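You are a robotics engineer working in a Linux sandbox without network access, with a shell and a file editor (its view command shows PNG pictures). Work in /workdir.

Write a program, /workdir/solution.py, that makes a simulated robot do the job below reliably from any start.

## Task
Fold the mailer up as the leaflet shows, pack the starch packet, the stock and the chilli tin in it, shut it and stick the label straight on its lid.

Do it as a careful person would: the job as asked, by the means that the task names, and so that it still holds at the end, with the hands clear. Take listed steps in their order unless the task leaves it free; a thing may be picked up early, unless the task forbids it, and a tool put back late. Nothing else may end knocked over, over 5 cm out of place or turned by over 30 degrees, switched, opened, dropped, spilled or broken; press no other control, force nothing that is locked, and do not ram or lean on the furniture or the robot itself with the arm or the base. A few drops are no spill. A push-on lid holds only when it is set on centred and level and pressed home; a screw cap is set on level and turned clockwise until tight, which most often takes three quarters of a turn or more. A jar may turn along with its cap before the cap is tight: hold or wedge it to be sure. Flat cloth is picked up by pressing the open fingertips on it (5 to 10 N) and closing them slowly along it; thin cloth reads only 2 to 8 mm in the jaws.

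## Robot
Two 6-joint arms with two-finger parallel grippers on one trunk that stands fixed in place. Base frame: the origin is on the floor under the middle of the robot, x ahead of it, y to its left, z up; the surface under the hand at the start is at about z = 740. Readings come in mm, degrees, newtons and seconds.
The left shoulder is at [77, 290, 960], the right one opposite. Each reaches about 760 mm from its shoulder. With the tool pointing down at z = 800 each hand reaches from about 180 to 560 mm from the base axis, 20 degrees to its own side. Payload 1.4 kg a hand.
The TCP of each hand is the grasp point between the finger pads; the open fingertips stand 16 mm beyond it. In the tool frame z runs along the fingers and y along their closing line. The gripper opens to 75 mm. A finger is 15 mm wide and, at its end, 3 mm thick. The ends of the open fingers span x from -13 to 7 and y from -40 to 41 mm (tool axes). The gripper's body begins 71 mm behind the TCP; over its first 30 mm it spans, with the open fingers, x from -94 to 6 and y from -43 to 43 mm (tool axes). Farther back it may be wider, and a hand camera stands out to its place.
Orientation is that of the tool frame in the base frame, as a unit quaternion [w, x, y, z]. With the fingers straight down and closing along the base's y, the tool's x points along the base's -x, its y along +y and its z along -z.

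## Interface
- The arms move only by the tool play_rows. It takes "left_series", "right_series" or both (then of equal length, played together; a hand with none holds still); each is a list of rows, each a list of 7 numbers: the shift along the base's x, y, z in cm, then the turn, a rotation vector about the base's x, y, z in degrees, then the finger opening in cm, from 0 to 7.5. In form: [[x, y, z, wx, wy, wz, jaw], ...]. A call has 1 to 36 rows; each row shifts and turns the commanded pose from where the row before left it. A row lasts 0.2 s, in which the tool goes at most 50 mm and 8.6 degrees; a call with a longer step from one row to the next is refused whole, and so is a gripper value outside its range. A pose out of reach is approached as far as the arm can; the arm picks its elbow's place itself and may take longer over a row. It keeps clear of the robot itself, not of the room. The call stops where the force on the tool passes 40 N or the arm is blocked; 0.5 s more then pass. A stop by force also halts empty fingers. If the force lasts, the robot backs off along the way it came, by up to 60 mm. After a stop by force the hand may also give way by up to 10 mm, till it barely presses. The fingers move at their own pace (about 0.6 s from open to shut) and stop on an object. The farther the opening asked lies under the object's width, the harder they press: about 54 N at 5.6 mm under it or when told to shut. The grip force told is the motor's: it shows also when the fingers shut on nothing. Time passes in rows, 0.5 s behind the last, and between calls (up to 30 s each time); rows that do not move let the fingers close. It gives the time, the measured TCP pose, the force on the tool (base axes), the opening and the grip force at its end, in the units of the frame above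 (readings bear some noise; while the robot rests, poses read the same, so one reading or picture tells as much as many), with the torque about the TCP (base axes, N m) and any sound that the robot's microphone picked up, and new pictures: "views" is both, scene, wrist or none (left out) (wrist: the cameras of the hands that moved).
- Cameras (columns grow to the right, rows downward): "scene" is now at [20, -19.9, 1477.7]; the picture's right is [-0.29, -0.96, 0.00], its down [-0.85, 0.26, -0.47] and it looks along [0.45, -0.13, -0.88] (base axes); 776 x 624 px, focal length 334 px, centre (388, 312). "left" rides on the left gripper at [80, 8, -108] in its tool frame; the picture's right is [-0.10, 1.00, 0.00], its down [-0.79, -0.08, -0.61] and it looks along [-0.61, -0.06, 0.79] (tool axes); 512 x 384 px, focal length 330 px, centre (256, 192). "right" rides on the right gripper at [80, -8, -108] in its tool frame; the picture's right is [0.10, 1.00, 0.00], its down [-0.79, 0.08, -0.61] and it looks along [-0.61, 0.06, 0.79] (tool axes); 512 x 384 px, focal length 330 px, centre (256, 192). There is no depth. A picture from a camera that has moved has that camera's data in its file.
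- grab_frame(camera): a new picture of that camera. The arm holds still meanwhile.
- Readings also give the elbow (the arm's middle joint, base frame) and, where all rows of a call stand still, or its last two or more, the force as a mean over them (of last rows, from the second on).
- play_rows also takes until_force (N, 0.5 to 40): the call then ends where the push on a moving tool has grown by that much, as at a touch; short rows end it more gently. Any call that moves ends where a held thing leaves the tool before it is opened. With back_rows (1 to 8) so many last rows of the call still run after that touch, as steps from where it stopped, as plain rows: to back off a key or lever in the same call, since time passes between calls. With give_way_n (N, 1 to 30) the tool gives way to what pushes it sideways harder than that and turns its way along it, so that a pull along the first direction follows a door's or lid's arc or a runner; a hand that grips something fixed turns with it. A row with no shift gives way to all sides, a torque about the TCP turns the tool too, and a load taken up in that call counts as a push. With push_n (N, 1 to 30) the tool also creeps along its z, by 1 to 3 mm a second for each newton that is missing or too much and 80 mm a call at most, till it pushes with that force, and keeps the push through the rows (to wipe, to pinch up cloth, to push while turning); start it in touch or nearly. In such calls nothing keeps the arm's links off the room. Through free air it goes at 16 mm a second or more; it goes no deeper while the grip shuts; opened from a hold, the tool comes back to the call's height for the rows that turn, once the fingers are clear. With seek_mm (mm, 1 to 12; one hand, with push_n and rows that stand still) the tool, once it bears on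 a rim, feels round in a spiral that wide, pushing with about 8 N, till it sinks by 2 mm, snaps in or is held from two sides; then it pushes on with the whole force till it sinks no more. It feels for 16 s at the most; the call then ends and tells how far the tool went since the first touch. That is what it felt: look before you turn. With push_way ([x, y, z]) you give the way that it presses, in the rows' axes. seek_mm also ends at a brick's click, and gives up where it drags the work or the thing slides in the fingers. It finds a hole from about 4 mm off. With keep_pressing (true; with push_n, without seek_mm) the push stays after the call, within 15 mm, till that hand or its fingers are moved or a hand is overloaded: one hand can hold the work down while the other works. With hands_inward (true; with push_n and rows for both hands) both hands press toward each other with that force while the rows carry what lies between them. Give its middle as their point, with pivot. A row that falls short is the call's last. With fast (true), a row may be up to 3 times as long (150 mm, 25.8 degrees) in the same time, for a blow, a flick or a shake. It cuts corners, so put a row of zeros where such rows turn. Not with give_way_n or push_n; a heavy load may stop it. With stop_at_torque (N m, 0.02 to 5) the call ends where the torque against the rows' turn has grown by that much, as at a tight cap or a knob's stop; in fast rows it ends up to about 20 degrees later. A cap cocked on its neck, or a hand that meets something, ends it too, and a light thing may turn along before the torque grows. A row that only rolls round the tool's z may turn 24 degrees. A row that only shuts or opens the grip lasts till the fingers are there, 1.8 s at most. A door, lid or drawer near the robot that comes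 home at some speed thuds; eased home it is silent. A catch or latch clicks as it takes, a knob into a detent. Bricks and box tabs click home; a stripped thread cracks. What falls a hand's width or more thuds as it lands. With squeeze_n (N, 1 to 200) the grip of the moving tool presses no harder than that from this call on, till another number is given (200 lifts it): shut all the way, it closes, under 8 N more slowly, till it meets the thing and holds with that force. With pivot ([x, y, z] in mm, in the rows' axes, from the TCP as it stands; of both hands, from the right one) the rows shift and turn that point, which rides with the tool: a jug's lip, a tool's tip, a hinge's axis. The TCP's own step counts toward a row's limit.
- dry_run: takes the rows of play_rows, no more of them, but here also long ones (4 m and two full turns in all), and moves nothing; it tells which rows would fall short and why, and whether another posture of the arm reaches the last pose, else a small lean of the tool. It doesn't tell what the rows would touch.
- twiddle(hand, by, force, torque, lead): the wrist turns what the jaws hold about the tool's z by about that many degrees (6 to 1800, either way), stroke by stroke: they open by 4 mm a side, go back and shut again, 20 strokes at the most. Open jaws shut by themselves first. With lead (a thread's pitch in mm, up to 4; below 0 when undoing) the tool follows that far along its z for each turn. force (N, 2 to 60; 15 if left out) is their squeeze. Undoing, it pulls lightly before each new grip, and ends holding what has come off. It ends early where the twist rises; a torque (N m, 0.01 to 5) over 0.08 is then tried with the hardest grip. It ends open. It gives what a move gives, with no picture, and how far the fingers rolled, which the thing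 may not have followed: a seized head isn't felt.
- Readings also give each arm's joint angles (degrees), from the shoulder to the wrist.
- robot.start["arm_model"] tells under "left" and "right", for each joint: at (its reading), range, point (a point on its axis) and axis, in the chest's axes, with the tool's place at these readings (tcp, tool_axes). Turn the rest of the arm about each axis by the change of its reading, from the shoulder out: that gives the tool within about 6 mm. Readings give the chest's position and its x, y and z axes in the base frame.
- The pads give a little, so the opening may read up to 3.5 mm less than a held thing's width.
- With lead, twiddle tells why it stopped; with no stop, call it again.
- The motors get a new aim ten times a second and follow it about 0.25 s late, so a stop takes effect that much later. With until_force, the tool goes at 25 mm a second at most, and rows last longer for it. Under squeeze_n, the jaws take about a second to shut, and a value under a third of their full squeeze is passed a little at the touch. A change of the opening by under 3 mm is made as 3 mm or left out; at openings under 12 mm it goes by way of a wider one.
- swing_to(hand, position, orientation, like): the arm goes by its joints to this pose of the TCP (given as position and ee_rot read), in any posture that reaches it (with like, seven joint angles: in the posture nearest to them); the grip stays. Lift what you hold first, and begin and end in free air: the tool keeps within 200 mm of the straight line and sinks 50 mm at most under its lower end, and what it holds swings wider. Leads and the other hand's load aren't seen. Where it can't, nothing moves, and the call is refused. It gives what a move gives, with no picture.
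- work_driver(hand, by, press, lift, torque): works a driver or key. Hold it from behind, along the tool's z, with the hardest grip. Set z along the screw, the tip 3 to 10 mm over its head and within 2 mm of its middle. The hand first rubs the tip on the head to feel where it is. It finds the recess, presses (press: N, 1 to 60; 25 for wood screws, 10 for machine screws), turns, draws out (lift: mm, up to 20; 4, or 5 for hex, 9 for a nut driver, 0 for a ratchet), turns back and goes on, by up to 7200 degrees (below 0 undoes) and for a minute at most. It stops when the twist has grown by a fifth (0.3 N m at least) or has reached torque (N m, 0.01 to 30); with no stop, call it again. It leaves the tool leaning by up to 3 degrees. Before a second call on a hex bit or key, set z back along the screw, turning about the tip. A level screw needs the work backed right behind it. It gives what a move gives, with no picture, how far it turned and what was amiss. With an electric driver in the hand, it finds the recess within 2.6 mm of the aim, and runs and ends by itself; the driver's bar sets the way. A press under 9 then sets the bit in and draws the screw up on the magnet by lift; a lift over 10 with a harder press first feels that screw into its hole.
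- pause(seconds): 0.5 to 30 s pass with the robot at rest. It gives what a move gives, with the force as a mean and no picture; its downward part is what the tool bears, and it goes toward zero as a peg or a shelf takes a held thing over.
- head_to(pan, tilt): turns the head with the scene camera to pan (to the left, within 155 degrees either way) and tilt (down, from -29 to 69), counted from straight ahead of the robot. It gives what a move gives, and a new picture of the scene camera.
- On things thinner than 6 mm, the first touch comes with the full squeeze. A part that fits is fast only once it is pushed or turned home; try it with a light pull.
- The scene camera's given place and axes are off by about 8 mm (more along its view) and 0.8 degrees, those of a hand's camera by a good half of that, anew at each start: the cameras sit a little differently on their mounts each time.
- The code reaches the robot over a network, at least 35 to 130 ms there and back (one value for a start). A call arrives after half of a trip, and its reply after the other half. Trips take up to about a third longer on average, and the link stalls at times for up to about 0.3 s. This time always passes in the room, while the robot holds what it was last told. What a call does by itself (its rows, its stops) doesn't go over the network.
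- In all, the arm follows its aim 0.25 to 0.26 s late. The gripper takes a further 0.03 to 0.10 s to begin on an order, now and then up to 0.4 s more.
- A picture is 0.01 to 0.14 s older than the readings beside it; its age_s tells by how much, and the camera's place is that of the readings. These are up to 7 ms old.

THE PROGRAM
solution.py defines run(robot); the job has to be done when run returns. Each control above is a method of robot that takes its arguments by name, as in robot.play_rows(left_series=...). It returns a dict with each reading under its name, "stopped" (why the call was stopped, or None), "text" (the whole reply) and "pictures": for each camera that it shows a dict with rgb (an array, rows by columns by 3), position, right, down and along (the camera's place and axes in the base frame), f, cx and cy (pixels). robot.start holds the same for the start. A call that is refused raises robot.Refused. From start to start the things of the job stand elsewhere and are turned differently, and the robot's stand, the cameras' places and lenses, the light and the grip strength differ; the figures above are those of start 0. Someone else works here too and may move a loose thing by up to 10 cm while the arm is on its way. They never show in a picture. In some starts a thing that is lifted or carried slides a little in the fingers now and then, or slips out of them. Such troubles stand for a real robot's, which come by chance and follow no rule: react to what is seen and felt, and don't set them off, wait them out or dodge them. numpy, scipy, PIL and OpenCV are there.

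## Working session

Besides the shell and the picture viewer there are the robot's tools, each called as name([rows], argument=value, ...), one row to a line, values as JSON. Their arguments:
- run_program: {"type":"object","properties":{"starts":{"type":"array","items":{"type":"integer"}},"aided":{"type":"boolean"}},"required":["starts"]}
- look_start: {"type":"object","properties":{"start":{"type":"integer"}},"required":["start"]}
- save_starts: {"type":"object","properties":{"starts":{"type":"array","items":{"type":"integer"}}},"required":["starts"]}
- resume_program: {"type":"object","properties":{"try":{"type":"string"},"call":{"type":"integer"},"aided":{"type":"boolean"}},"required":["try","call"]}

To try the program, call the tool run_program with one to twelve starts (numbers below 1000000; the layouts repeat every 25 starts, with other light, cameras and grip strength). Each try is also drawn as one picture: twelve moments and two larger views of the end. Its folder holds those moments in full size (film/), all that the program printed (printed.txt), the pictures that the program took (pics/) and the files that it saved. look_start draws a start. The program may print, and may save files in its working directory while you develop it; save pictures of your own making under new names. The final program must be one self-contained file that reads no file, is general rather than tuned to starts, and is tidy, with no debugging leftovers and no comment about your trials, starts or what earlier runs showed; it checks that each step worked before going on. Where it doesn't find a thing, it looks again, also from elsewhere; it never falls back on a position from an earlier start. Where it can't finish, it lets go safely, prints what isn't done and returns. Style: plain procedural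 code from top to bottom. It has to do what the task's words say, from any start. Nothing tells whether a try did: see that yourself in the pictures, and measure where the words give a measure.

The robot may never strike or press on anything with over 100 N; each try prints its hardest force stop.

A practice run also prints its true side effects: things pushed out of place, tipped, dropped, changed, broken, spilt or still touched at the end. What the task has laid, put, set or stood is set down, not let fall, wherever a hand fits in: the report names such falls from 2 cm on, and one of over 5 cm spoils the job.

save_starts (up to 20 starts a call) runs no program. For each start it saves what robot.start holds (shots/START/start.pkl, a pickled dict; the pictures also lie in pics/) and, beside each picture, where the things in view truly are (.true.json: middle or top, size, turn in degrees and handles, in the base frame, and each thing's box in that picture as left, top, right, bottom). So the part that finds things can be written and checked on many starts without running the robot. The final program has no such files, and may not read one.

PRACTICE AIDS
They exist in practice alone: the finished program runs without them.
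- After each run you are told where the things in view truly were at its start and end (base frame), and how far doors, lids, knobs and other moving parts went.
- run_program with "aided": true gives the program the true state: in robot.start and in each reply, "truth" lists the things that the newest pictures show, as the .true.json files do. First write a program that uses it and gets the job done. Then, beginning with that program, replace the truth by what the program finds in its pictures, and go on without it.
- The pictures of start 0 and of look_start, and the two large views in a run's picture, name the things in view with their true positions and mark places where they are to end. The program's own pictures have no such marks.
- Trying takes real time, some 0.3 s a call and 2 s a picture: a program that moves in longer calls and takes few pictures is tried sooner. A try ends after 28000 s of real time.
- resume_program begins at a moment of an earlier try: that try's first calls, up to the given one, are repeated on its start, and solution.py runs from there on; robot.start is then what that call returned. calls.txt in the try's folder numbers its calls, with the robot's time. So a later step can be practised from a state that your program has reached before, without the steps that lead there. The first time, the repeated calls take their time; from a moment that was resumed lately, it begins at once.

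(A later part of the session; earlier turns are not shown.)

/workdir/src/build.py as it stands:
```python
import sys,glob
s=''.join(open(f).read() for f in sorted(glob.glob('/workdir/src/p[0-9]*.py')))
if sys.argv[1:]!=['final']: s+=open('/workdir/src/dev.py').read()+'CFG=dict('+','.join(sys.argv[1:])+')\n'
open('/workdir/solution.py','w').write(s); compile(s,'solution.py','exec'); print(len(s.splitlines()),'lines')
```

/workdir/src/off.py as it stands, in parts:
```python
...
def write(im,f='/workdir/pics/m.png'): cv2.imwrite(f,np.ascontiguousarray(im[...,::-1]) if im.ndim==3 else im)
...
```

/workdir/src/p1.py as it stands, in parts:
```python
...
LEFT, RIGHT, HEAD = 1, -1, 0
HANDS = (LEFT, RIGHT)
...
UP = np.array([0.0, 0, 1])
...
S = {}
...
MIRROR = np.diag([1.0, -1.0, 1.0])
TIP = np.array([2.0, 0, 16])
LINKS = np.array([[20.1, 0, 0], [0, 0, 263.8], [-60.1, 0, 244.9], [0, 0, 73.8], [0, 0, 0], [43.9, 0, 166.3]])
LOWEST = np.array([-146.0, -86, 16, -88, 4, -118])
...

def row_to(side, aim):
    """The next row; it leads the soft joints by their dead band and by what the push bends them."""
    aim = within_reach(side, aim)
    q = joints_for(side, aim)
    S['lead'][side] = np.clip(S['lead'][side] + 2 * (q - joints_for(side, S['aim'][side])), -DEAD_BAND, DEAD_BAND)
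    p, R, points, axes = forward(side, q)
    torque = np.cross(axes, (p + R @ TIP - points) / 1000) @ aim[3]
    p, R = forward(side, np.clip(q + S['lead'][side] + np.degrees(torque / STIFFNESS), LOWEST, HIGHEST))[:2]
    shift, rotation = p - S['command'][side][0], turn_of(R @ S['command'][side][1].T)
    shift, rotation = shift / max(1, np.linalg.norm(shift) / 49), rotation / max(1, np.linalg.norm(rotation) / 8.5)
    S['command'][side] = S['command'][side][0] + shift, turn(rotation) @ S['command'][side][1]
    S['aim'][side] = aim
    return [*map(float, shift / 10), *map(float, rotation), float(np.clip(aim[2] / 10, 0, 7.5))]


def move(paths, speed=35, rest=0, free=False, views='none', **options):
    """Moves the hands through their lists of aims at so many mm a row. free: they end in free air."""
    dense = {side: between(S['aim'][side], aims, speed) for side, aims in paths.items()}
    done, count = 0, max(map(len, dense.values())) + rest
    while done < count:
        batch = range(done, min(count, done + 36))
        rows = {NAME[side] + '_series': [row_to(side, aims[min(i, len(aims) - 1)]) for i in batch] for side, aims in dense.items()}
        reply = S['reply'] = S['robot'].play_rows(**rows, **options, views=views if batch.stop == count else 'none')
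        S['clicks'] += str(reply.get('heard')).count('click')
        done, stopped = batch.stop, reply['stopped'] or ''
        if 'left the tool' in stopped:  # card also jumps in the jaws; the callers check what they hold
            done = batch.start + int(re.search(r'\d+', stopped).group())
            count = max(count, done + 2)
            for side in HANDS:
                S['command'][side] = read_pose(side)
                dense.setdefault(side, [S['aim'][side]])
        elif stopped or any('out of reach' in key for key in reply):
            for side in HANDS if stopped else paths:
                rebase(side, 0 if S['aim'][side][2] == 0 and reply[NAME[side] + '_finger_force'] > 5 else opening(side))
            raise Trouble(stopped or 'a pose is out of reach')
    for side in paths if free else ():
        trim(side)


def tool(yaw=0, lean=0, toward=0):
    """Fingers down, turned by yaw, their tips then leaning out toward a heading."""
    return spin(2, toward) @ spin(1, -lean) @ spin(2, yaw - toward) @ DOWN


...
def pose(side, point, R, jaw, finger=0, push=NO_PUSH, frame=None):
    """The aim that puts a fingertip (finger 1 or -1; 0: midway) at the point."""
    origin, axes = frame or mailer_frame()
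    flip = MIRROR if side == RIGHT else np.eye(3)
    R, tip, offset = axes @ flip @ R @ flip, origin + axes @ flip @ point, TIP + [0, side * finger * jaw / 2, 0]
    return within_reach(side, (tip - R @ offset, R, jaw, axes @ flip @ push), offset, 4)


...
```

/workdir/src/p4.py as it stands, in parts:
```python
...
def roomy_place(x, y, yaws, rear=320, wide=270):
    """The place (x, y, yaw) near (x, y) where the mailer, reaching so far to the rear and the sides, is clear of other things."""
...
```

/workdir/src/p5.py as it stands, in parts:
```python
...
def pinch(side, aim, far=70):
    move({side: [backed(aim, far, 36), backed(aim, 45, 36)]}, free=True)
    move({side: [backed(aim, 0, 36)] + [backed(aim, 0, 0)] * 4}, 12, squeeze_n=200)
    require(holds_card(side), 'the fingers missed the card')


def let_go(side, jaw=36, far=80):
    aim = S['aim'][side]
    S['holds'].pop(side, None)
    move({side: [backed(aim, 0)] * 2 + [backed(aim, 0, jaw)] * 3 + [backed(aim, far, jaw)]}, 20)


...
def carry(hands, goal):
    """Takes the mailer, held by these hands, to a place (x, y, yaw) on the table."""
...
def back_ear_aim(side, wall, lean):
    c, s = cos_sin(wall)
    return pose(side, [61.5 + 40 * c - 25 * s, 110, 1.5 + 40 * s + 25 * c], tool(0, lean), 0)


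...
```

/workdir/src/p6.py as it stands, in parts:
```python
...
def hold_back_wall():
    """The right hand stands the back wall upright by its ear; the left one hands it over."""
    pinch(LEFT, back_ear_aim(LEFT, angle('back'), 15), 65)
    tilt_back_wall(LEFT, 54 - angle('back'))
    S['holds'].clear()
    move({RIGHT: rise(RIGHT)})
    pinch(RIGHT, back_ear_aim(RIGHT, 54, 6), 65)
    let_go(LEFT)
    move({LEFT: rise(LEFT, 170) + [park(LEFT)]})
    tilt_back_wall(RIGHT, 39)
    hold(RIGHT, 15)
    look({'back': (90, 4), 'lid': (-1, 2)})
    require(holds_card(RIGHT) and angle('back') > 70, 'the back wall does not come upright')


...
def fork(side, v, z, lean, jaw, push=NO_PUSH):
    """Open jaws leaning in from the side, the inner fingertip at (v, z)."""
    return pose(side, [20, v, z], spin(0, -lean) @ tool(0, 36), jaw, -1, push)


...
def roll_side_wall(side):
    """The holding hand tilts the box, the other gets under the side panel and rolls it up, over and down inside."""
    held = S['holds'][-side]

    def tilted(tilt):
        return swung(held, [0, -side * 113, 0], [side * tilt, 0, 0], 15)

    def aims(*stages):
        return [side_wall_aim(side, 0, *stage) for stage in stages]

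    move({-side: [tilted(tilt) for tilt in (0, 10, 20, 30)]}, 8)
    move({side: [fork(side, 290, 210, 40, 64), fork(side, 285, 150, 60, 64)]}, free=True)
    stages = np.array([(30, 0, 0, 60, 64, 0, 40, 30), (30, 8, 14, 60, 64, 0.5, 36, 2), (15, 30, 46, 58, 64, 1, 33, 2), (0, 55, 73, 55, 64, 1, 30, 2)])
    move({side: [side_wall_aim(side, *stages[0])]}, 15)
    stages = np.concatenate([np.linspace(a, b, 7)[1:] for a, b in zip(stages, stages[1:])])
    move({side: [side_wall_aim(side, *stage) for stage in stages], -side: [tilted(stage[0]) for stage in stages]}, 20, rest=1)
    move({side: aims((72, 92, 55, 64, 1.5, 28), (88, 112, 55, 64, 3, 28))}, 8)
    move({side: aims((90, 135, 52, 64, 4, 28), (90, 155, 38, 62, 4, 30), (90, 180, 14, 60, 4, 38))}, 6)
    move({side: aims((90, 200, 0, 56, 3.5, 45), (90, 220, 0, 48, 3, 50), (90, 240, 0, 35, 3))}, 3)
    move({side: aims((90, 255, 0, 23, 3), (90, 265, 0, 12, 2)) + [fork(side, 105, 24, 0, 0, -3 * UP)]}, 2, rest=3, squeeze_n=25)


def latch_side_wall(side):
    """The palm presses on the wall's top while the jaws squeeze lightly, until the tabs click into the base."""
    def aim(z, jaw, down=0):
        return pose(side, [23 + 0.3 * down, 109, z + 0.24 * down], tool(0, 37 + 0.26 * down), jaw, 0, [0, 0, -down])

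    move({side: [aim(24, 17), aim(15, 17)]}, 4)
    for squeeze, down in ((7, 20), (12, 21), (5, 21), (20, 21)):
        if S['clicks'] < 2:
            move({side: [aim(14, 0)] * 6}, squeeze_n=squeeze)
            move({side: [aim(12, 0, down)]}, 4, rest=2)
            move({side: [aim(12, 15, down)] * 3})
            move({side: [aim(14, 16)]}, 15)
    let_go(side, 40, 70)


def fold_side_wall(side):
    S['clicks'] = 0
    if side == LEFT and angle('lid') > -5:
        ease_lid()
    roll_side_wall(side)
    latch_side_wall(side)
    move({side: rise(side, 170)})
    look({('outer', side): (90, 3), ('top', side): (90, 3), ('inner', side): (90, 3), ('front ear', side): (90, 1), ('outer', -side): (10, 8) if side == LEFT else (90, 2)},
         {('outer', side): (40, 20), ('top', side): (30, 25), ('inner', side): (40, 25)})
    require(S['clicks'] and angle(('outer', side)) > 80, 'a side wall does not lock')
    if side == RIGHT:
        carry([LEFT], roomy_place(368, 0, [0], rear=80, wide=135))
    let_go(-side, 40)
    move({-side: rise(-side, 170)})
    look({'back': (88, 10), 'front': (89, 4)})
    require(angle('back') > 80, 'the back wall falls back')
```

```bash
cd /workdir && python3 - <<'E'
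s=open('src/p1.py').read()
s=s.replace("def row_to(side, aim):","def row_to(side, aim, contact):")
s=s.replace("np.cross(axes, (p + R @ TIP - points) / 1000)","np.cross(axes, (p + R @ contact - points) / 1000)")
s=s.replace("def move(paths, speed=35, rest=0, free=False, views='none', **options):","def move(paths, speed=35, rest=0, free=False, views='none', contact=TIP, **options):")
s=s.replace("row_to(side, aims[min(i, len(aims) - 1)]) for","row_to(side, aims[min(i, len(aims) - 1)], contact) for")
s=s.replace("TIP = np.array([2.0, 0, 16])\n","TIP, PALM = np.array([2.0, 0, 16]), np.array([6.0, 0, -71])\n")
open('src/p1.py','w').write(s)
s=open('src/p6.py').read()
s=s.replace("""    move({side: aims((90, 255, 0, 23, 3), (90, 265, 0, 12, 2)) + [fork(side, 105, 24, 0, 0, -3 * UP)]}, 2, rest=3, squeeze_n=25)
""","")
s=s.replace("(90, 240, 0, 35, 3))}, 3)","(90, 240, 0, 35, 3), (90, 250, 0, 28, 2))}, 3)")
a=s.index('def latch_side_wall'); b=s.index('def fold_side_wall')
s=s[:a]+'''def latch_side_wall(side):
    """The palm flattens the wall's top, the jaws bring the tabs over their slots, and the palm presses them home."""
    def aim(jaw, down, z=13):
        return pose(side, [26, 109 - max(0, jaw - 17) / 2, z], tool(0, 40), jaw, 0, [down / 12, 0, -down])

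    move({side: [aim(28, 0, 24), aim(28, 0)]}, 4)
    for down in (23, 25, 26, 26):
        if S['clicks'] < 2:
            move({side: [aim(28, down)]}, 12, rest=4, contact=PALM)
            move({side: [aim(22, 0, 16)] + [aim(0, 0, 16)] * 6}, 20, contact=PALM, squeeze_n=30)
            move({side: [aim(0, down)] * 4 + [aim(15, down)] * 3}, 12, contact=PALM, squeeze_n=6)
    move({side: [aim(16, 0, 16)]}, 15, contact=PALM)
    let_go(side, 40, 70)


'''+s[b:]
s=s.replace("""    pinch(RIGHT, back_ear_aim(RIGHT, 54, 6), 65)
    let_go(LEFT)""","""    pinch(RIGHT, back_ear_aim(RIGHT, 54, 6), 65)
    carry(HANDS, roomy_place(420, 0, np.arange(-6, 7, 3), rear=215))
    let_go(LEFT)""")
open('src/p6.py','w').write(s)
E
python3 src/build.py "pics=('latch_side',)"
```

```text
1142 lines
```

run_program(starts=[0,3,5,9,12,14,17,21], aided=true)

```text
start 0: the program ran to its end; ended at 212 s after 70 calls; force stops 0; side effects: kit box right back ear is still touched; picture: runs/067_start0/film.png
truly, at the start (base frame, mm): mailer middle [338.0, -129.0, 741.0], turned -72.0 degrees; starch packet middle [336.0, 230.0, 754.0], turned -79.0 degrees; mailer inside top [342.0, -128.0, 743.0], turned -72.0 degrees; stock middle [425.0, 241.0, 754.0], turned -79.0 degrees; chilli tin middle [246.0, 218.0, 754.0], turned -82.0 degrees; label middle [290.0, -497.0, 815.0], turned -88.0 degrees; mailer front wall middle [245.0, -159.0, 741.0], turned to 0.0 degrees (shut 90.0, open 0.0); mailer left inner wall middle [268.0, 89.0, 741.0], turned to 0.0 degrees (shut 90.0, open 0.0); mailer left wall top middle [280.0, 51.0, 741.0], turned to 0.0 degrees (shut 90.0, open 0.0); white goods tray middle [333.0, 229.0, 747.0], turned -82.0 degrees; mailer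 right front ear middle [288.0, -290.0, 741.0], turned to -0.0 degrees (shut 90.0, open 0.0); mailer left outer wall middle [292.0, 13.0, 741.0], turned to 0.0 degrees (shut 90.0, open 0.0); mailer left back ear middle [388.0, 31.0, 741.0], turned to 0.0 degrees (shut 90.0, open 0.0); mailer right outer wall middle [384.0, -272.0, 741.0], turned to 0.0 degrees (shut 90.0, open 0.0); mailer left front ear middle [204.0, -28.0, 741.0], turned to -0.0 degrees (shut 90.0, open 0.0); mailer right wall top middle [396.0, -310.0, 741.0], turned to 0.0 degrees (shut 90.0, open 0.0)
truly, at the end (base frame, mm): mailer middle [366.0, -129.0, 763.0], turned -89.0 degrees; mailer inside top [370.0, -129.0, 763.0], turned -89.0 degrees; stock middle [425.0, 243.0, 754.0], turned -80.0 degrees; chilli tin middle [247.0, 220.0, 754.0], turned -82.0 degrees; mailer right back ear middle [452.0, -238.0, 778.0], turned to 90.2 degrees (shut 90.0, open 0.0); mailer left front ear middle [273.0, 7.0, 796.0], turned to 0.2 degrees (shut 90.0, open 0.0); mailer right lid wing middle [554.0, -256.0, 777.0], turned to 0.1 degrees (shut 90.0, open 0.0); mailer front wall middle [274.0, -131.0, 796.0], turned to 0.6 degrees (shut 90.0, open 0.0); mailer right outer wall middle [368.0, -279.0, 763.0], turned to 0.1 degrees (shut 90.0, open 0.0); mailer back wall middle [459.0, -128.0, 752.0], turned to 35.3 degrees (shut 90.0, open 0.0); mailer right wall top middle [369.0, -319.0, 763.0], turned to -0.0 degrees (shut 90.0, open 0.0); mailer lid middle [552.0, -127.0, 777.0], turned to -0.2 degrees (shut 90.0, open 0.0); mailer right inner wall middle [369.0, -358.0, 763.0], turned to -0.0 degrees (shut 90.0, open 0.0); mailer left outer wall middle [363.0, 21.0, 763.0], turned to 0.0 degrees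 (shut 90.0, open 0.0); mailer left wall top middle [363.0, 60.0, 763.0], turned to 0.0 degrees (shut 90.0, open 0.0); mailer right front ear middle [277.0, -268.0, 796.0], turned to 0.6 degrees (shut 90.0, open 0.0)
truly, parts that move: mailer front wall turns from 90 (shut) to 0 (open) degrees: 0 at the start, 0 to 0.6 on the way, 0.6 at the end; mailer left inner wall turns from 90 (shut) to 0 (open) degrees: 0 at the start, 0 to 0 on the way, -0 at the end; mailer left wall top turns from 90 (shut) to 0 (open) degrees: 0 at the start, 0 to 0 on the way, 0 at the end; mailer right front ear turns from 90 (shut) to 0 (open) degrees: -0 at the start, -0 to 0.6 on the way, 0.6 at the end; mailer left outer wall turns from 90 (shut) to 0 (open) degrees: 0 at the start, 0 to 0.2 on the way, 0 at the end; mailer left back ear turns from 90 (shut) to 0 (open) degrees: 0 at the start, 0 to 172 on the way, 89 at the end; mailer right outer wall turns from 90 (shut) to 0 (open) degrees: 0 at the start, 0 to 0.3 on the way, 0.1 at the end; mailer left front ear turns from 90 (shut) to 0 (open) degrees: -0 at the start, -0 to 0.2 on the way, 0.2 at the end
FAILED raise the front wall: Trouble('a pose is out of reach')

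start 3: the program ran to its end; ended at 187 s after 67 calls; force stops 1, the hardest at 40 N; side effects: kit box is still touched; kit box front is still touched; picture: runs/067_start3/film.png
truly, at the start (base frame, mm): mailer middle [410.0, 31.0, 741.0], turned -71.0 degrees; starch packet middle [449.0, 480.0, 754.0], turned -92.0 degrees; mailer inside top [414.0, 32.0, 743.0], turned -71.0 degrees; stock middle [538.0, 472.0, 754.0], turned -92.0 degrees; chilli tin middle [359.0, 489.0, 754.0], turned -95.0 degrees; label middle [405.0, -308.0, 815.0], turned -86.0 degrees; label feeder middle [440.0, -305.0, 777.0], turned -86.0 degrees; mailer right inner wall middle [485.0, -185.0, 741.0], turned to 0.0 degrees (shut 90.0, open 0.0); mailer right wall top middle [472.0, -148.0, 741.0], turned to 0.0 degrees (shut 90.0, open 0.0); mailer right front ear middle [364.0, -131.0, 741.0], turned to -0.0 degrees (shut 90.0, open 0.0); mailer right outer wall middle [459.0, -111.0, 741.0], turned to 0.0 degrees (shut 90.0, open 0.0); mailer left inner wall middle [334.0, 247.0, 741.0], turned to 0.0 degrees (shut 90.0, open 0.0); mailer right back ear middle [546.0, -67.0, 741.0], turned to 0.0 degrees (shut 90.0, open 0.0); mailer left wall top middle [347.0, 210.0, 741.0], turned to 0.0 degrees (shut 90.0, open 0.0); white goods tray middle [446.0, 480.0, 747.0], turned -95.0 degrees; mailer left outer wall middle [360.0, 173.0, 741.0], turned to 0.0 degrees (shut 90.0, open 0.0)
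truly, at the end (base frame, mm): mailer middle [407.0, 35.0, 748.0], turned -91.0 degrees; mailer inside top [411.0, 35.0, 749.0], turned -91.0 degrees; stock middle [538.0, 472.0, 754.0], turned -92.0 degrees; chilli tin middle [359.0, 489.0, 754.0], turned -95.0 degrees; mailer left front ear middle [317.0, 175.0, 768.0], turned to 0.0 degrees (shut 90.0, open 0.0); mailer front wall middle [312.0, 37.0, 769.0], turned to 19.1 degrees (shut 90.0, open 0.0); mailer right outer wall middle [403.0, -115.0, 748.0], turned to 0.6 degrees (shut 90.0, open 0.0); mailer back wall middle [500.0, 33.0, 758.0], turned to 32.7 degrees (shut 90.0, open 0.0); mailer left outer wall middle [410.0, 185.0, 748.0], turned to 0.0 degrees (shut 90.0, open 0.0); mailer right wall top middle [402.0, -155.0, 748.0], turned to -0.0 degrees (shut 90.0, open 0.0); mailer right front ear middle [310.0, -100.0, 769.0], turned to 0.4 degrees (shut 90.0, open 0.0); mailer left wall top middle [411.0, 225.0, 748.0], turned to -0.0 degrees (shut 90.0, open 0.0); mailer right inner wall middle [401.0, -194.0, 749.0], turned to -0.0 degrees (shut 90.0, open 0.0); mailer lid middle [586.0, 31.0, 802.0], turned to -0.3 degrees (shut 90.0, open 0.0); mailer left back ear middle [489.0, 143.0, 782.0], turned to 89.7 degrees (shut 90.0, open 0.0); mailer left inner wall middle [412.0, 264.0, 748.0], turned to -0.0 degrees (shut 90.0, open 0.0)
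truly, parts that move: mailer right inner wall turns from 90 (shut) to 0 (open) degrees: 0 at the start, 0 to 0 on the way, -0 at the end; mailer right wall top turns from 90 (shut) to 0 (open) degrees: 0 at the start, 0 to 0 on the way, -0 at the end; mailer right front ear turns from 90 (shut) to 0 (open) degrees: -0 at the start, -0 to 0.4 on the way, 0.4 at the end; mailer right outer wall turns from 90 (shut) to 0 (open) degrees: 0 at the start, 0 to 1.2 on the way, 0.6 at the end; mailer left inner wall turns from 90 (shut) to 0 (open) degrees: 0 at the start, 0 to 0 on the way, -0 at the end; mailer right back ear turns from 90 (shut) to 0 (open) degrees: 0 at the start, 0 to 172 on the way, 90 at the end; mailer left wall top turns from 90 (shut) to 0 (open) degrees: 0 at the start, 0 to 0 on the way, -0 at the end; mailer left outer wall turns from 90 (shut) to 0 (open) degrees: 0 at the start, 0 to 0.1 on the way, 0 at the end
FAILED raise the front wall: Trouble('stopped in row 10 (right hand): the force on the tool passed its limit at 40 N (the readings are from after the stop); the commanded pose is now the measured one')

start 5: the program ran to its end; ended at 51 s after 11 calls; force stops 0; side effects: kit label feed is still touched; picture: runs/067_start5/film.png
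truly, at the start (base frame, mm): mailer middle [452.0, -178.0, 741.0], turned -30.0 degrees; starch packet middle [394.0, 234.0, 754.0], turned -69.0 degrees; mailer inside top [454.0, -175.0, 743.0], turned -30.0 degrees; stock middle [478.0, 262.0, 754.0], turned -69.0 degrees; chilli tin middle [307.0, 206.0, 754.0], turned -72.0 degrees; label middle [375.0, -459.0, 815.0], turned -108.0 degrees; mailer left front ear middle [284.0, -192.0, 741.0], turned to -0.0 degrees (shut 90.0, open 0.0); mailer left outer wall middle [322.0, -102.0, 741.0], turned to 0.0 degrees (shut 90.0, open 0.0); mailer left wall top middle [288.0, -82.0, 741.0], turned to 0.0 degrees (shut 90.0, open 0.0); mailer left inner wall middle [254.0, -62.0, 741.0], turned to 0.0 degrees (shut 90.0, open 0.0); mailer left back ear middle [382.0, -25.0, 741.0], turned to 0.0 degrees (shut 90.0, open 0.0); mailer front wall middle [402.0, -263.0, 741.0], turned to 0.0 degrees (shut 90.0, open 0.0); mailer back wall middle [501.0, -94.0, 741.0], turned to -0.0 degrees (shut 90.0, open 0.0); white goods tray middle [391.0, 233.0, 747.0], turned -72.0 degrees; mailer left lid wing middle [439.0, 55.0, 741.0], turned to 0.0 degrees (shut 90.0, open 0.0); mailer right front ear middle [521.0, -331.0, 741.0], turned to -0.0 degrees (shut 90.0, open 0.0)
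truly, at the end (base frame, mm): mailer middle [452.0, -178.0, 741.0], turned -30.0 degrees; starch packet middle [394.0, 234.0, 754.0], turned -69.0 degrees; mailer inside top [454.0, -175.0, 743.0], turned -30.0 degrees; stock middle [478.0, 262.0, 754.0], turned -69.0 degrees; chilli tin middle [307.0, 206.0, 754.0], turned -72.0 degrees; label middle [375.0, -459.0, 815.0], turned -108.0 degrees; mailer right front ear middle [521.0, -331.0, 741.0], turned to -0.0 degrees (shut 90.0, open 0.0); mailer right outer wall middle [581.0, -254.0, 741.0], turned to 0.0 degrees (shut 90.0, open 0.0); mailer right wall top middle [615.0, -275.0, 741.0], turned to 0.0 degrees (shut 90.0, open 0.0); mailer right inner wall middle [649.0, -295.0, 741.0], turned to 0.0 degrees (shut 90.0, open 0.0); mailer front wall middle [402.0, -263.0, 741.0], turned to 0.0 degrees (shut 90.0, open 0.0); mailer left inner wall middle [254.0, -62.0, 741.0], turned to 0.0 degrees (shut 90.0, open 0.0); mailer left wall top middle [288.0, -82.0, 741.0], turned to 0.0 degrees (shut 90.0, open 0.0); mailer right back ear middle [619.0, -165.0, 741.0], turned to 0.0 degrees (shut 90.0, open 0.0); mailer left outer wall middle [322.0, -102.0, 741.0], turned to 0.0 degrees (shut 90.0, open 0.0); label feeder middle [409.0, -470.0, 777.0], turned -108.0 degrees
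truly, parts that move: mailer left front ear turns from 90 (shut) to 0 (open) degrees: -0 at the start, -0 to -0 on the way, -0 at the end; mailer left outer wall turns from 90 (shut) to 0 (open) degrees: 0 at the start, 0 to 0 on the way, 0 at the end; mailer left wall top turns from 90 (shut) to 0 (open) degrees: 0 at the start, 0 to 0 on the way, 0 at the end; mailer left inner wall turns from 90 (shut) to 0 (open) degrees: 0 at the start, 0 to 0 on the way, 0 at the end; mailer left back ear turns from 90 (shut) to 0 (open) degrees: 0 at the start, 0 to 0 on the way, 0 at the end; mailer front wall turns from 90 (shut) to 0 (open) degrees: 0 at the start, 0 to 0 on the way, 0 at the end; mailer back wall turns from 90 (shut) to 0 (open) degrees: -0 at the start, -0 to -0 on the way, -0 at the end; mailer left lid wing turns from 90 (shut) to 0 (open) degrees: 0 at the start, 0 to 0 on the way, 0 at the end
FAILED lay the blank straight: Trouble('a pose is out of reach')

start 9: the program ran to its end; ended at 354 s after 120 calls; force stops 0; side effects: kit box right back ear is still touched; picture: runs/067_start9/film.png
truly, at the start (base frame, mm): mailer middle [354.0, 17.0, 741.0], turned -91.0 degrees; starch packet middle [410.0, 423.0, 754.0], turned -108.0 degrees; mailer inside top [358.0, 17.0, 743.0], turned -91.0 degrees; stock middle [493.0, 391.0, 754.0], turned -108.0 degrees; chilli tin middle [325.0, 456.0, 754.0], turned -111.0 degrees; label middle [417.0, -340.0, 815.0], turned -78.0 degrees; label feeder middle [452.0, -333.0, 777.0], turned -78.0 degrees; mailer right inner wall middle [350.0, -212.0, 741.0], turned to 0.0 degrees (shut 90.0, open 0.0); mailer right wall top middle [350.0, -173.0, 741.0], turned to 0.0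 degrees (shut 90.0, open 0.0); mailer right outer wall middle [351.0, -133.0, 741.0], turned to 0.0 degrees (shut 90.0, open 0.0); mailer right back ear middle [448.0, -123.0, 741.0], turned to 0.0 degrees (shut 90.0, open 0.0); mailer right front ear middle [255.0, -119.0, 741.0], turned to -0.0 degrees (shut 90.0, open 0.0); mailer right lid wing middle [546.0, -116.0, 741.0], turned to 0.0 degrees (shut 90.0, open 0.0); mailer left inner wall middle [358.0, 246.0, 741.0], turned to 0.0 degrees (shut 90.0, open 0.0); mailer left wall top middle [357.0, 206.0, 741.0], turned to 0.0 degrees (shut 90.0, open 0.0); mailer left front ear middle [260.0, 156.0, 741.0], turned to -0.0 degrees (shut 90.0, open 0.0)
truly, at the end (base frame, mm): mailer middle [519.0, 6.0, 789.0], turned -141.0 degrees; starch packet middle [410.0, 423.0, 754.0], turned -108.0 degrees; mailer inside top [521.0, 2.0, 790.0], turned -141.0 degrees; stock middle [493.0, 391.0, 754.0], turned -108.0 degrees; chilli tin middle [325.0, 456.0, 754.0], turned -111.0 degrees; mailer right back ear middle [449.0, -122.0, 773.0], turned to 45.0 degrees (shut 90.0, open 0.0); mailer right outer wall middle [410.0, -83.0, 742.0], turned to 22.1 degrees (shut 90.0, open 0.0); mailer right wall top middle [379.0, -108.0, 741.0], turned to 1.7 degrees (shut 90.0, open 0.0); mailer right lid wing middle [457.0, -185.0, 851.0], turned to -1.2 degrees (shut 90.0, open 0.0); mailer right front ear middle [404.0, -39.0, 778.0], turned to 85.1 degrees (shut 90.0, open 0.0); mailer right inner wall middle [349.0, -132.0, 742.0], turned to 1.1 degrees (shut 90.0, open 0.0); mailer back wall middle [555.0, -61.0, 820.0], turned to 69.8 degrees (shut 90.0, open 0.0); mailer lid middle [549.0, -110.0, 903.0], turned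 to -1.4 degrees (shut 90.0, open 0.0); mailer front wall middle [467.0, 47.0, 822.0], turned to 84.6 degrees (shut 90.0, open 0.0); label feeder middle [452.0, -333.0, 777.0], turned -78.0 degrees; mailer tuck flap middle [544.0, -159.0, 981.0], turned to -1.3 degrees (shut 90.0, open 0.0)
truly, parts that move: mailer right inner wall turns from 90 (shut) to 0 (open) degrees: 0 at the start, 0 to 1.9 on the way, 1.1 at the end; mailer right wall top turns from 90 (shut) to 0 (open) degrees: 0 at the start, -0.3 to 2.7 on the way, 1.7 at the end; mailer right outer wall turns from 90 (shut) to 0 (open) degrees: 0 at the start, 0 to 22.6 on the way, 22.1 at the end; mailer right back ear turns from 90 (shut) to 0 (open) degrees: 0 at the start, -0.1 to 172 on the way, 45 at the end; mailer right front ear turns from 90 (shut) to 0 (open) degrees: -0 at the start, -77.7 to 164.8 on the way, 85.1 at the end; mailer right lid wing turns from 90 (shut) to 0 (open) degrees: 0 at the start, -1.2 to 0 on the way, -1.2 at the end; mailer left inner wall turns from 90 (shut) to 0 (open) degrees: 0 at the start, 0 to 0.1 on the way, 0.1 at the end; mailer left wall top turns from 90 (shut) to 0 (open) degrees: 0 at the start, -0.1 to 0.1 on the way, -0.1 at the end
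FAILED fold the left side wall: Trouble('stopped in row 7 (right hand): the arm was blocked; the commanded pose is now the measured one')

start 12: the program ran to its end; ended at 398 s after 138 calls; force stops 0; side effects: kit box right back ear is still touched; picture: runs/067_start12/film.png
truly, at the start (base frame, mm): mailer middle [379.0, 75.0, 741.0], turned -123.0 degrees; starch packet middle [370.0, 480.0, 754.0], turned -69.0 degrees; mailer inside top [382.0, 73.0, 743.0], turned -123.0 degrees; stock middle [455.0, 507.0, 754.0], turned -69.0 degrees; chilli tin middle [284.0, 452.0, 754.0], turned -72.0 degrees; label middle [334.0, -302.0, 815.0], turned -87.0 degrees; label feeder middle [369.0, -301.0, 777.0], turned -87.0 degrees; mailer right lid wing middle [472.0, -139.0, 741.0], turned to 0.0 degrees (shut 90.0, open 0.0); mailer right back ear middle [386.0, -93.0, 741.0], turned to 0.0 degrees (shut 90.0, open 0.0); mailer right inner wall middle [255.0, -117.0, 741.0], turned to 0.0 degrees (shut 90.0, open 0.0); mailer left front ear middle [372.0, 243.0, 741.0], turned to -0.0 degrees (shut 90.0, open 0.0); mailer right wall top middle [276.0, -84.0, 741.0], turned to 0.0 degrees (shut 90.0, open 0.0); mailer right outer wall middle [298.0, -51.0, 741.0], turned to 0.0 degrees (shut 90.0, open 0.0); mailer front wall middle [297.0, 128.0, 741.0], turned to 0.0 degrees (shut 90.0, open 0.0); mailer left outer wall middle [460.0, 201.0, 741.0], turned to 0.0 degrees (shut 90.0, open 0.0); mailer lid middle [542.0, -30.0, 741.0], turned to -0.0 degrees (shut 90.0, open 0.0)
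truly, at the end (base frame, mm): mailer middle [399.0, 32.0, 742.0], turned -88.0 degrees; starch packet middle [370.0, 480.0, 754.0], turned -69.0 degrees; mailer inside top [403.0, 32.0, 743.0], turned -88.0 degrees; stock middle [455.0, 507.0, 754.0], turned -69.0 degrees; chilli tin middle [284.0, 452.0, 754.0], turned -72.0 degrees; label middle [334.0, -302.0, 815.0], turned -87.0 degrees; mailer right back ear middle [435.0, -77.0, 776.0], turned to 89.5 degrees (shut 90.0, open 0.0); mailer right outer wall middle [403.0, -117.0, 750.0], turned to 13.6 degrees (shut 90.0, open 0.0); mailer right front ear middle [364.0, -81.0, 779.0], turned to 86.5 degrees (shut 90.0, open 0.0); mailer right wall top middle [404.0, -156.0, 760.0], turned to -0.2 degrees (shut 90.0, open 0.0); mailer right lid wing middle [469.0, -96.0, 874.0], turned to -0.4 degrees (shut 90.0, open 0.0); mailer back wall middle [459.0, 33.0, 778.0], turned to 91.2 degrees (shut 90.0, open 0.0); mailer right inner wall middle [405.0, -194.0, 769.0], turned to 0.1 degrees (shut 90.0, open 0.0); mailer lid middle [465.0, 34.0, 874.0], turned to -7.3 degrees (shut 90.0, open 0.0); mailer front wall middle [333.0, 30.0, 778.0], turned to 83.9 degrees (shut 90.0, open 0.0); mailer left wall top middle [394.0, 190.0, 802.0], turned to 40.9 degrees (shut 90.0, open 0.0)
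truly, parts that move: mailer right lid wing turns from 90 (shut) to 0 (open) degrees: 0 at the start, -0.4 to 0.1 on the way, -0.4 at the end; mailer right back ear turns from 90 (shut) to 0 (open) degrees: 0 at the start, 0 to 172 on the way, 89.5 at the end; mailer right inner wall turns from 90 (shut) to 0 (open) degrees: 0 at the start, 0 to 0.2 on the way, 0.1 at the end; mailer left front ear turns from 90 (shut) to 0 (open) degrees: -0 at the start, -78.7 to 164 on the way, 87.9 at the end; mailer right wall top turns from 90 (shut) to 0 (open) degrees: 0 at the start, -0.2 to 0.1 on the way, -0.2 at the end; mailer right outer wall turns from 90 (shut) to 0 (open) degrees: 0 at the start, 0 to 30.8 on the way, 13.6 at the end; mailer front wall turns from 90 (shut) to 0 (open) degrees: 0 at the start, 0 to 161.7 on the way, 83.9 at the end; mailer left outer wall turns from 90 (shut) to 0 (open) degrees: 0 at the start, -1.2 to 90.4 on the way, 80.3 at the end
FAILED fold the left side wall: Trouble('a side wall does not lock')

start 14: the program ran to its end; ended at 336 s after 123 calls; force stops 0; side effects: kit box right back ear is still touched; kit box right dust is still touched; picture: runs/067_start14/film.png
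truly, at the start (base frame, mm): mailer middle [416.0, 91.0, 741.0], turned -74.0 degrees; starch packet middle [448.0, 485.0, 754.0], turned -95.0 degrees; mailer inside top [420.0, 93.0, 743.0], turned -74.0 degrees; stock middle [537.0, 473.0, 754.0], turned -95.0 degrees; chilli tin middle [358.0, 498.0, 754.0], turned -98.0 degrees; label middle [460.0, -298.0, 815.0], turned -54.0 degrees; label feeder middle [489.0, -278.0, 777.0], turned -54.0 degrees; mailer right inner wall middle [481.0, -128.0, 741.0], turned to 0.0 degrees (shut 90.0, open 0.0); mailer right wall top middle [470.0, -91.0, 741.0], turned to 0.0 degrees (shut 90.0, open 0.0); mailer left inner wall middle [351.0, 311.0, 741.0], turned to 0.0 degrees (shut 90.0, open 0.0); mailer left wall top middle [363.0, 274.0, 741.0], turned to 0.0 degrees (shut 90.0, open 0.0); mailer right front ear middle [363.0, -68.0, 741.0], turned to -0.0 degrees (shut 90.0, open 0.0); mailer left outer wall middle [374.0, 235.0, 741.0], turned to 0.0 degrees (shut 90.0, open 0.0); mailer left front ear middle [285.0, 196.0, 741.0], turned to -0.0 degrees (shut 90.0, open 0.0); mailer right outer wall middle [459.0, -52.0, 741.0], turned to 0.0 degrees (shut 90.0, open 0.0); mailer left back ear middle [470.0, 251.0, 741.0], turned to 0.0 degrees (shut 90.0, open 0.0)
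truly, at the end (base frame, mm): mailer middle [520.0, 49.0, 782.0], turned -145.0 degrees; starch packet middle [448.0, 485.0, 754.0], turned -95.0 degrees; mailer inside top [522.0, 46.0, 783.0], turned -145.0 degrees; stock middle [537.0, 473.0, 754.0], turned -95.0 degrees; chilli tin middle [358.0, 498.0, 754.0], turned -98.0 degrees; label middle [460.0, -298.0, 815.0], turned -54.0 degrees; mailer right back ear middle [442.0, -77.0, 772.0], turned to 41.4 degrees (shut 90.0, open 0.0); mailer right outer wall middle [403.0, -33.0, 741.0], turned to 20.9 degrees (shut 90.0, open 0.0); mailer right wall top middle [371.0, -56.0, 742.0], turned to 1.0 degrees (shut 90.0, open 0.0); mailer right lid wing middle [456.0, -144.0, 847.0], turned to -2.6 degrees (shut 90.0, open 0.0); mailer right front ear middle [402.0, 12.0, 778.0], turned to 87.2 degrees (shut 90.0, open 0.0); mailer right inner wall middle [339.0, -79.0, 743.0], turned to 1.0 degrees (shut 90.0, open 0.0); mailer back wall middle [553.0, -19.0, 814.0], turned to 68.2 degrees (shut 90.0, open 0.0); mailer lid middle [554.0, -73.0, 893.0], turned to -9.1 degrees (shut 90.0, open 0.0); mailer front wall middle [471.0, 95.0, 816.0], turned to 84.2 degrees (shut 90.0, open 0.0); label feeder middle [489.0, -278.0, 777.0], turned -54.0 degrees
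truly, parts that move: mailer right inner wall turns from 90 (shut) to 0 (open) degrees: 0 at the start, -0.1 to 1.1 on the way, 1 at the end; mailer right wall top turns from 90 (shut) to 0 (open) degrees: 0 at the start, -0.1 to 1.3 on the way, 1 at the end; mailer left inner wall turns from 90 (shut) to 0 (open) degrees: 0 at the start, -0.2 to 0 on the way, -0.2 at the end; mailer left wall top turns from 90 (shut) to 0 (open) degrees: 0 at the start, -0.1 to 0.3 on the way, 0.2 at the end; mailer right front ear turns from 90 (shut) to 0 (open) degrees: -0 at the start, -78.8 to 163.3 on the way, 87.2 at the end; mailer left outer wall turns from 90 (shut) to 0 (open) degrees: 0 at the start, -0.1 to 0.9 on the way, 0.1 at the end; mailer left front ear turns from 90 (shut) to 0 (open) degrees: -0 at the start, -78.8 to 164.5 on the way, 85.1 at the end; mailer right outer wall turns from 90 (shut) to 0 (open) degrees: 0 at the start, 0 to 26.3 on the way, 20.9 at the end
FAILED fold the left side wall: Trouble('stopped in row 9 (right hand): the arm was blocked; the commanded pose is now the measured one')

start 17: the program ran to its end; ended at 248 s after 90 calls; force stops 0; side effects: kit box is still touched; picture: runs/067_start17/film.png
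truly, at the start (base frame, mm): mailer middle [344.0, 32.0, 741.0], turned -62.0 degrees; starch packet middle [403.0, 409.0, 754.0], turned -92.0 degrees; mailer inside top [347.0, 33.0, 743.0], turned -62.0 degrees; stock middle [491.0, 401.0, 754.0], turned -92.0 degrees; chilli tin middle [312.0, 417.0, 754.0], turned -95.0 degrees; label middle [376.0, -357.0, 815.0], turned -73.0 degrees; label feeder middle [410.0, -346.0, 777.0], turned -73.0 degrees; mailer right inner wall middle [453.0, -170.0, 741.0], turned to 0.0 degrees (shut 90.0, open 0.0); mailer right wall top middle [434.0, -135.0, 741.0], turned to 0.0 degrees (shut 90.0, open 0.0); mailer right front ear middle [324.0, -135.0, 741.0], turned to -0.0 degrees (shut 90.0, open 0.0); mailer right outer wall middle [415.0, -100.0, 741.0], turned to 0.0 degrees (shut 90.0, open 0.0); mailer left inner wall middle [235.0, 233.0, 741.0], turned to 0.0 degrees (shut 90.0, open 0.0); mailer left wall top middle [254.0, 199.0, 741.0], turned to 0.0 degrees (shut 90.0, open 0.0); mailer left outer wall middle [273.0, 164.0, 741.0], turned to 0.0 degrees (shut 90.0, open 0.0); mailer left back ear middle [364.0, 199.0, 741.0], turned to 0.0 degrees (shut 90.0, open 0.0); mailer right back ear middle [494.0, -44.0, 741.0], turned to 0.0 degrees (shut 90.0, open 0.0)
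truly, at the end (base frame, mm): mailer middle [407.0, 12.0, 741.0], turned -93.0 degrees; starch packet middle [403.0, 409.0, 754.0], turned -92.0 degrees; mailer inside top [411.0, 12.0, 743.0], turned -93.0 degrees; stock middle [491.0, 401.0, 754.0], turned -92.0 degrees; chilli tin middle [312.0, 417.0, 754.0], turned -95.0 degrees; mailer right back ear middle [478.0, -102.0, 784.0], turned to 90.2 degrees (shut 90.0, open 0.0); mailer right outer wall middle [400.0, -138.0, 742.0], turned to 0.5 degrees (shut 90.0, open 0.0); mailer back wall middle [499.0, 7.0, 762.0], turned to 33.1 degrees (shut 90.0, open 0.0); mailer front wall middle [322.0, 16.0, 769.0], turned to 48.9 degrees (shut 90.0, open 0.0); mailer right front ear middle [316.0, -122.0, 768.0], turned to 0.0 degrees (shut 90.0, open 0.0); mailer right wall top middle [398.0, -178.0, 742.0], turned to -0.0 degrees (shut 90.0, open 0.0); mailer right inner wall middle [396.0, -217.0, 742.0], turned to -0.0 degrees (shut 90.0, open 0.0); mailer lid middle [580.0, 4.0, 813.0], turned to -1.3 degrees (shut 90.0, open 0.0); mailer right lid wing middle [575.0, -126.0, 813.0], turned to -0.4 degrees (shut 90.0, open 0.0); mailer left back ear middle [488.0, 118.0, 784.0], turned to 90.0 degrees (shut 90.0, open 0.0); mailer left front ear middle [329.0, 153.0, 768.0], turned to 0.3 degrees (shut 90.0, open 0.0)
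truly, parts that move: mailer right inner wall turns from 90 (shut) to 0 (open) degrees: 0 at the start, 0 to 0 on the way, -0 at the end; mailer right wall top turns from 90 (shut) to 0 (open) degrees: 0 at the start, 0 to 0 on the way, -0 at the end; mailer right front ear turns from 90 (shut) to 0 (open) degrees: -0 at the start, -0 to -0 on the way, 0 at the end; mailer right outer wall turns from 90 (shut) to 0 (open) degrees: 0 at the start, 0 to 1 on the way, 0.5 at the end; mailer left inner wall turns from 90 (shut) to 0 (open) degrees: 0 at the start, 0 to 0 on the way, -0 at the end; mailer left wall top turns from 90 (shut) to 0 (open) degrees: 0 at the start, 0 to 0 on the way, -0 at the end; mailer left outer wall turns from 90 (shut) to 0 (open) degrees: 0 at the start, 0 to 0.4 on the way, 0 at the end; mailer left back ear turns from 90 (shut) to 0 (open) degrees: 0 at the start, 0 to 172 on the way, 90 at the end
FAILED raise the front wall: Trouble('the front wall does not stay up')

start 21: the program ran to its end; ended at 431 s after 150 calls; force stops 0; side effects: kit box right back ear is still touched; picture: runs/067_start21/film.png
truly, at the start (base frame, mm): mailer middle [322.0, 75.0, 741.0], turned -80.0 degrees; starch packet middle [390.0, 477.0, 754.0], turned -94.0 degrees; mailer inside top [326.0, 75.0, 743.0], turned -80.0 degrees; stock middle [478.0, 465.0, 754.0], turned -94.0 degrees; chilli tin middle [299.0, 488.0, 754.0], turned -97.0 degrees; label middle [344.0, -311.0, 815.0], turned -73.0 degrees; label feeder middle [378.0, -301.0, 777.0], turned -73.0 degrees; mailer right inner wall middle [361.0, -151.0, 741.0], turned to 0.0 degrees (shut 90.0, open 0.0); mailer right wall top middle [354.0,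 -113.0, 741.0], turned to 0.0 degrees (shut 90.0, open 0.0); mailer left inner wall middle [283.0, 300.0, 741.0], turned to 0.0 degrees (shut 90.0, open 0.0); mailer left wall top middle [290.0, 262.0, 741.0], turned to 0.0 degrees (shut 90.0, open 0.0); mailer right outer wall middle [347.0, -73.0, 741.0], turned to 0.0 degrees (shut 90.0, open 0.0); mailer left outer wall middle [296.0, 222.0, 741.0], turned to 0.0 degrees (shut 90.0, open 0.0); mailer left front ear middle [203.0, 194.0, 741.0], turned to -0.0 degrees (shut 90.0, open 0.0); mailer right back ear middle [440.0, -45.0, 741.0], turned to 0.0 degrees (shut 90.0, open 0.0); mailer left back ear middle [394.0, 227.0, 741.0], turned to 0.0 degrees (shut 90.0, open 0.0)
truly, at the end (base frame, mm): mailer middle [430.0, 51.0, 742.0], turned -92.0 degrees; starch packet middle [390.0, 477.0, 754.0], turned -94.0 degrees; mailer inside top [434.0, 51.0, 743.0], turned -92.0 degrees; stock middle [478.0, 465.0, 754.0], turned -94.0 degrees; chilli tin middle [299.0, 488.0, 754.0], turned -97.0 degrees; label middle [344.0, -311.0, 815.0], turned -73.0 degrees; mailer right back ear middle [460.0, -60.0, 776.0], turned to 90.0 degrees (shut 90.0, open 0.0); mailer right front ear middle [390.0, -60.0, 779.0], turned to 86.7 degrees (shut 90.0, open 0.0); mailer right outer wall middle [426.0, -98.0, 750.0], turned to 13.3 degrees (shut 90.0, open 0.0); mailer right wall top middle [425.0, -137.0, 759.0], turned to -0.1 degrees (shut 90.0, open 0.0); mailer right lid wing middle [493.0, -81.0, 874.0], turned to 0.1 degrees (shut 90.0, open 0.0); mailer back wall middle [491.0, 49.0, 778.0], turned to 91.2 degrees (shut 90.0, open 0.0); mailer right inner wall middle [424.0, -175.0, 768.0], turned to 0.1 degrees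 (shut 90.0, open 0.0); mailer front wall middle [365.0, 52.0, 778.0], turned to 84.5 degrees (shut 90.0, open 0.0); mailer lid middle [497.0, 49.0, 874.0], turned to -7.5 degrees (shut 90.0, open 0.0); mailer left wall top middle [434.0, 209.0, 802.0], turned to 42.3 degrees (shut 90.0, open 0.0)
truly, parts that move: mailer right inner wall turns from 90 (shut) to 0 (open) degrees: 0 at the start, 0 to 0.1 on the way, 0.1 at the end; mailer right wall top turns from 90 (shut) to 0 (open) degrees: 0 at the start, -0.1 to 0.1 on the way, -0.1 at the end; mailer left inner wall turns from 90 (shut) to 0 (open) degrees: 0 at the start, -0.2 to 123.6 on the way, 71 at the end; mailer left wall top turns from 90 (shut) to 0 (open) degrees: 0 at the start, -0.1 to 76 on the way, 42.3 at the end; mailer right outer wall turns from 90 (shut) to 0 (open) degrees: 0 at the start, 0 to 30.1 on the way, 13.3 at the end; mailer left outer wall turns from 90 (shut) to 0 (open) degrees: 0 at the start, -0.1 to 90.4 on the way, 80 at the end; mailer left front ear turns from 90 (shut) to 0 (open) degrees: -0 at the start, -78.8 to 163.7 on the way, 88 at the end; mailer right back ear turns from 90 (shut) to 0 (open) degrees: 0 at the start, -0.1 to 172 on the way, 90 at the end
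FAILED fold the left side wall: Trouble('a side wall does not lock')
```

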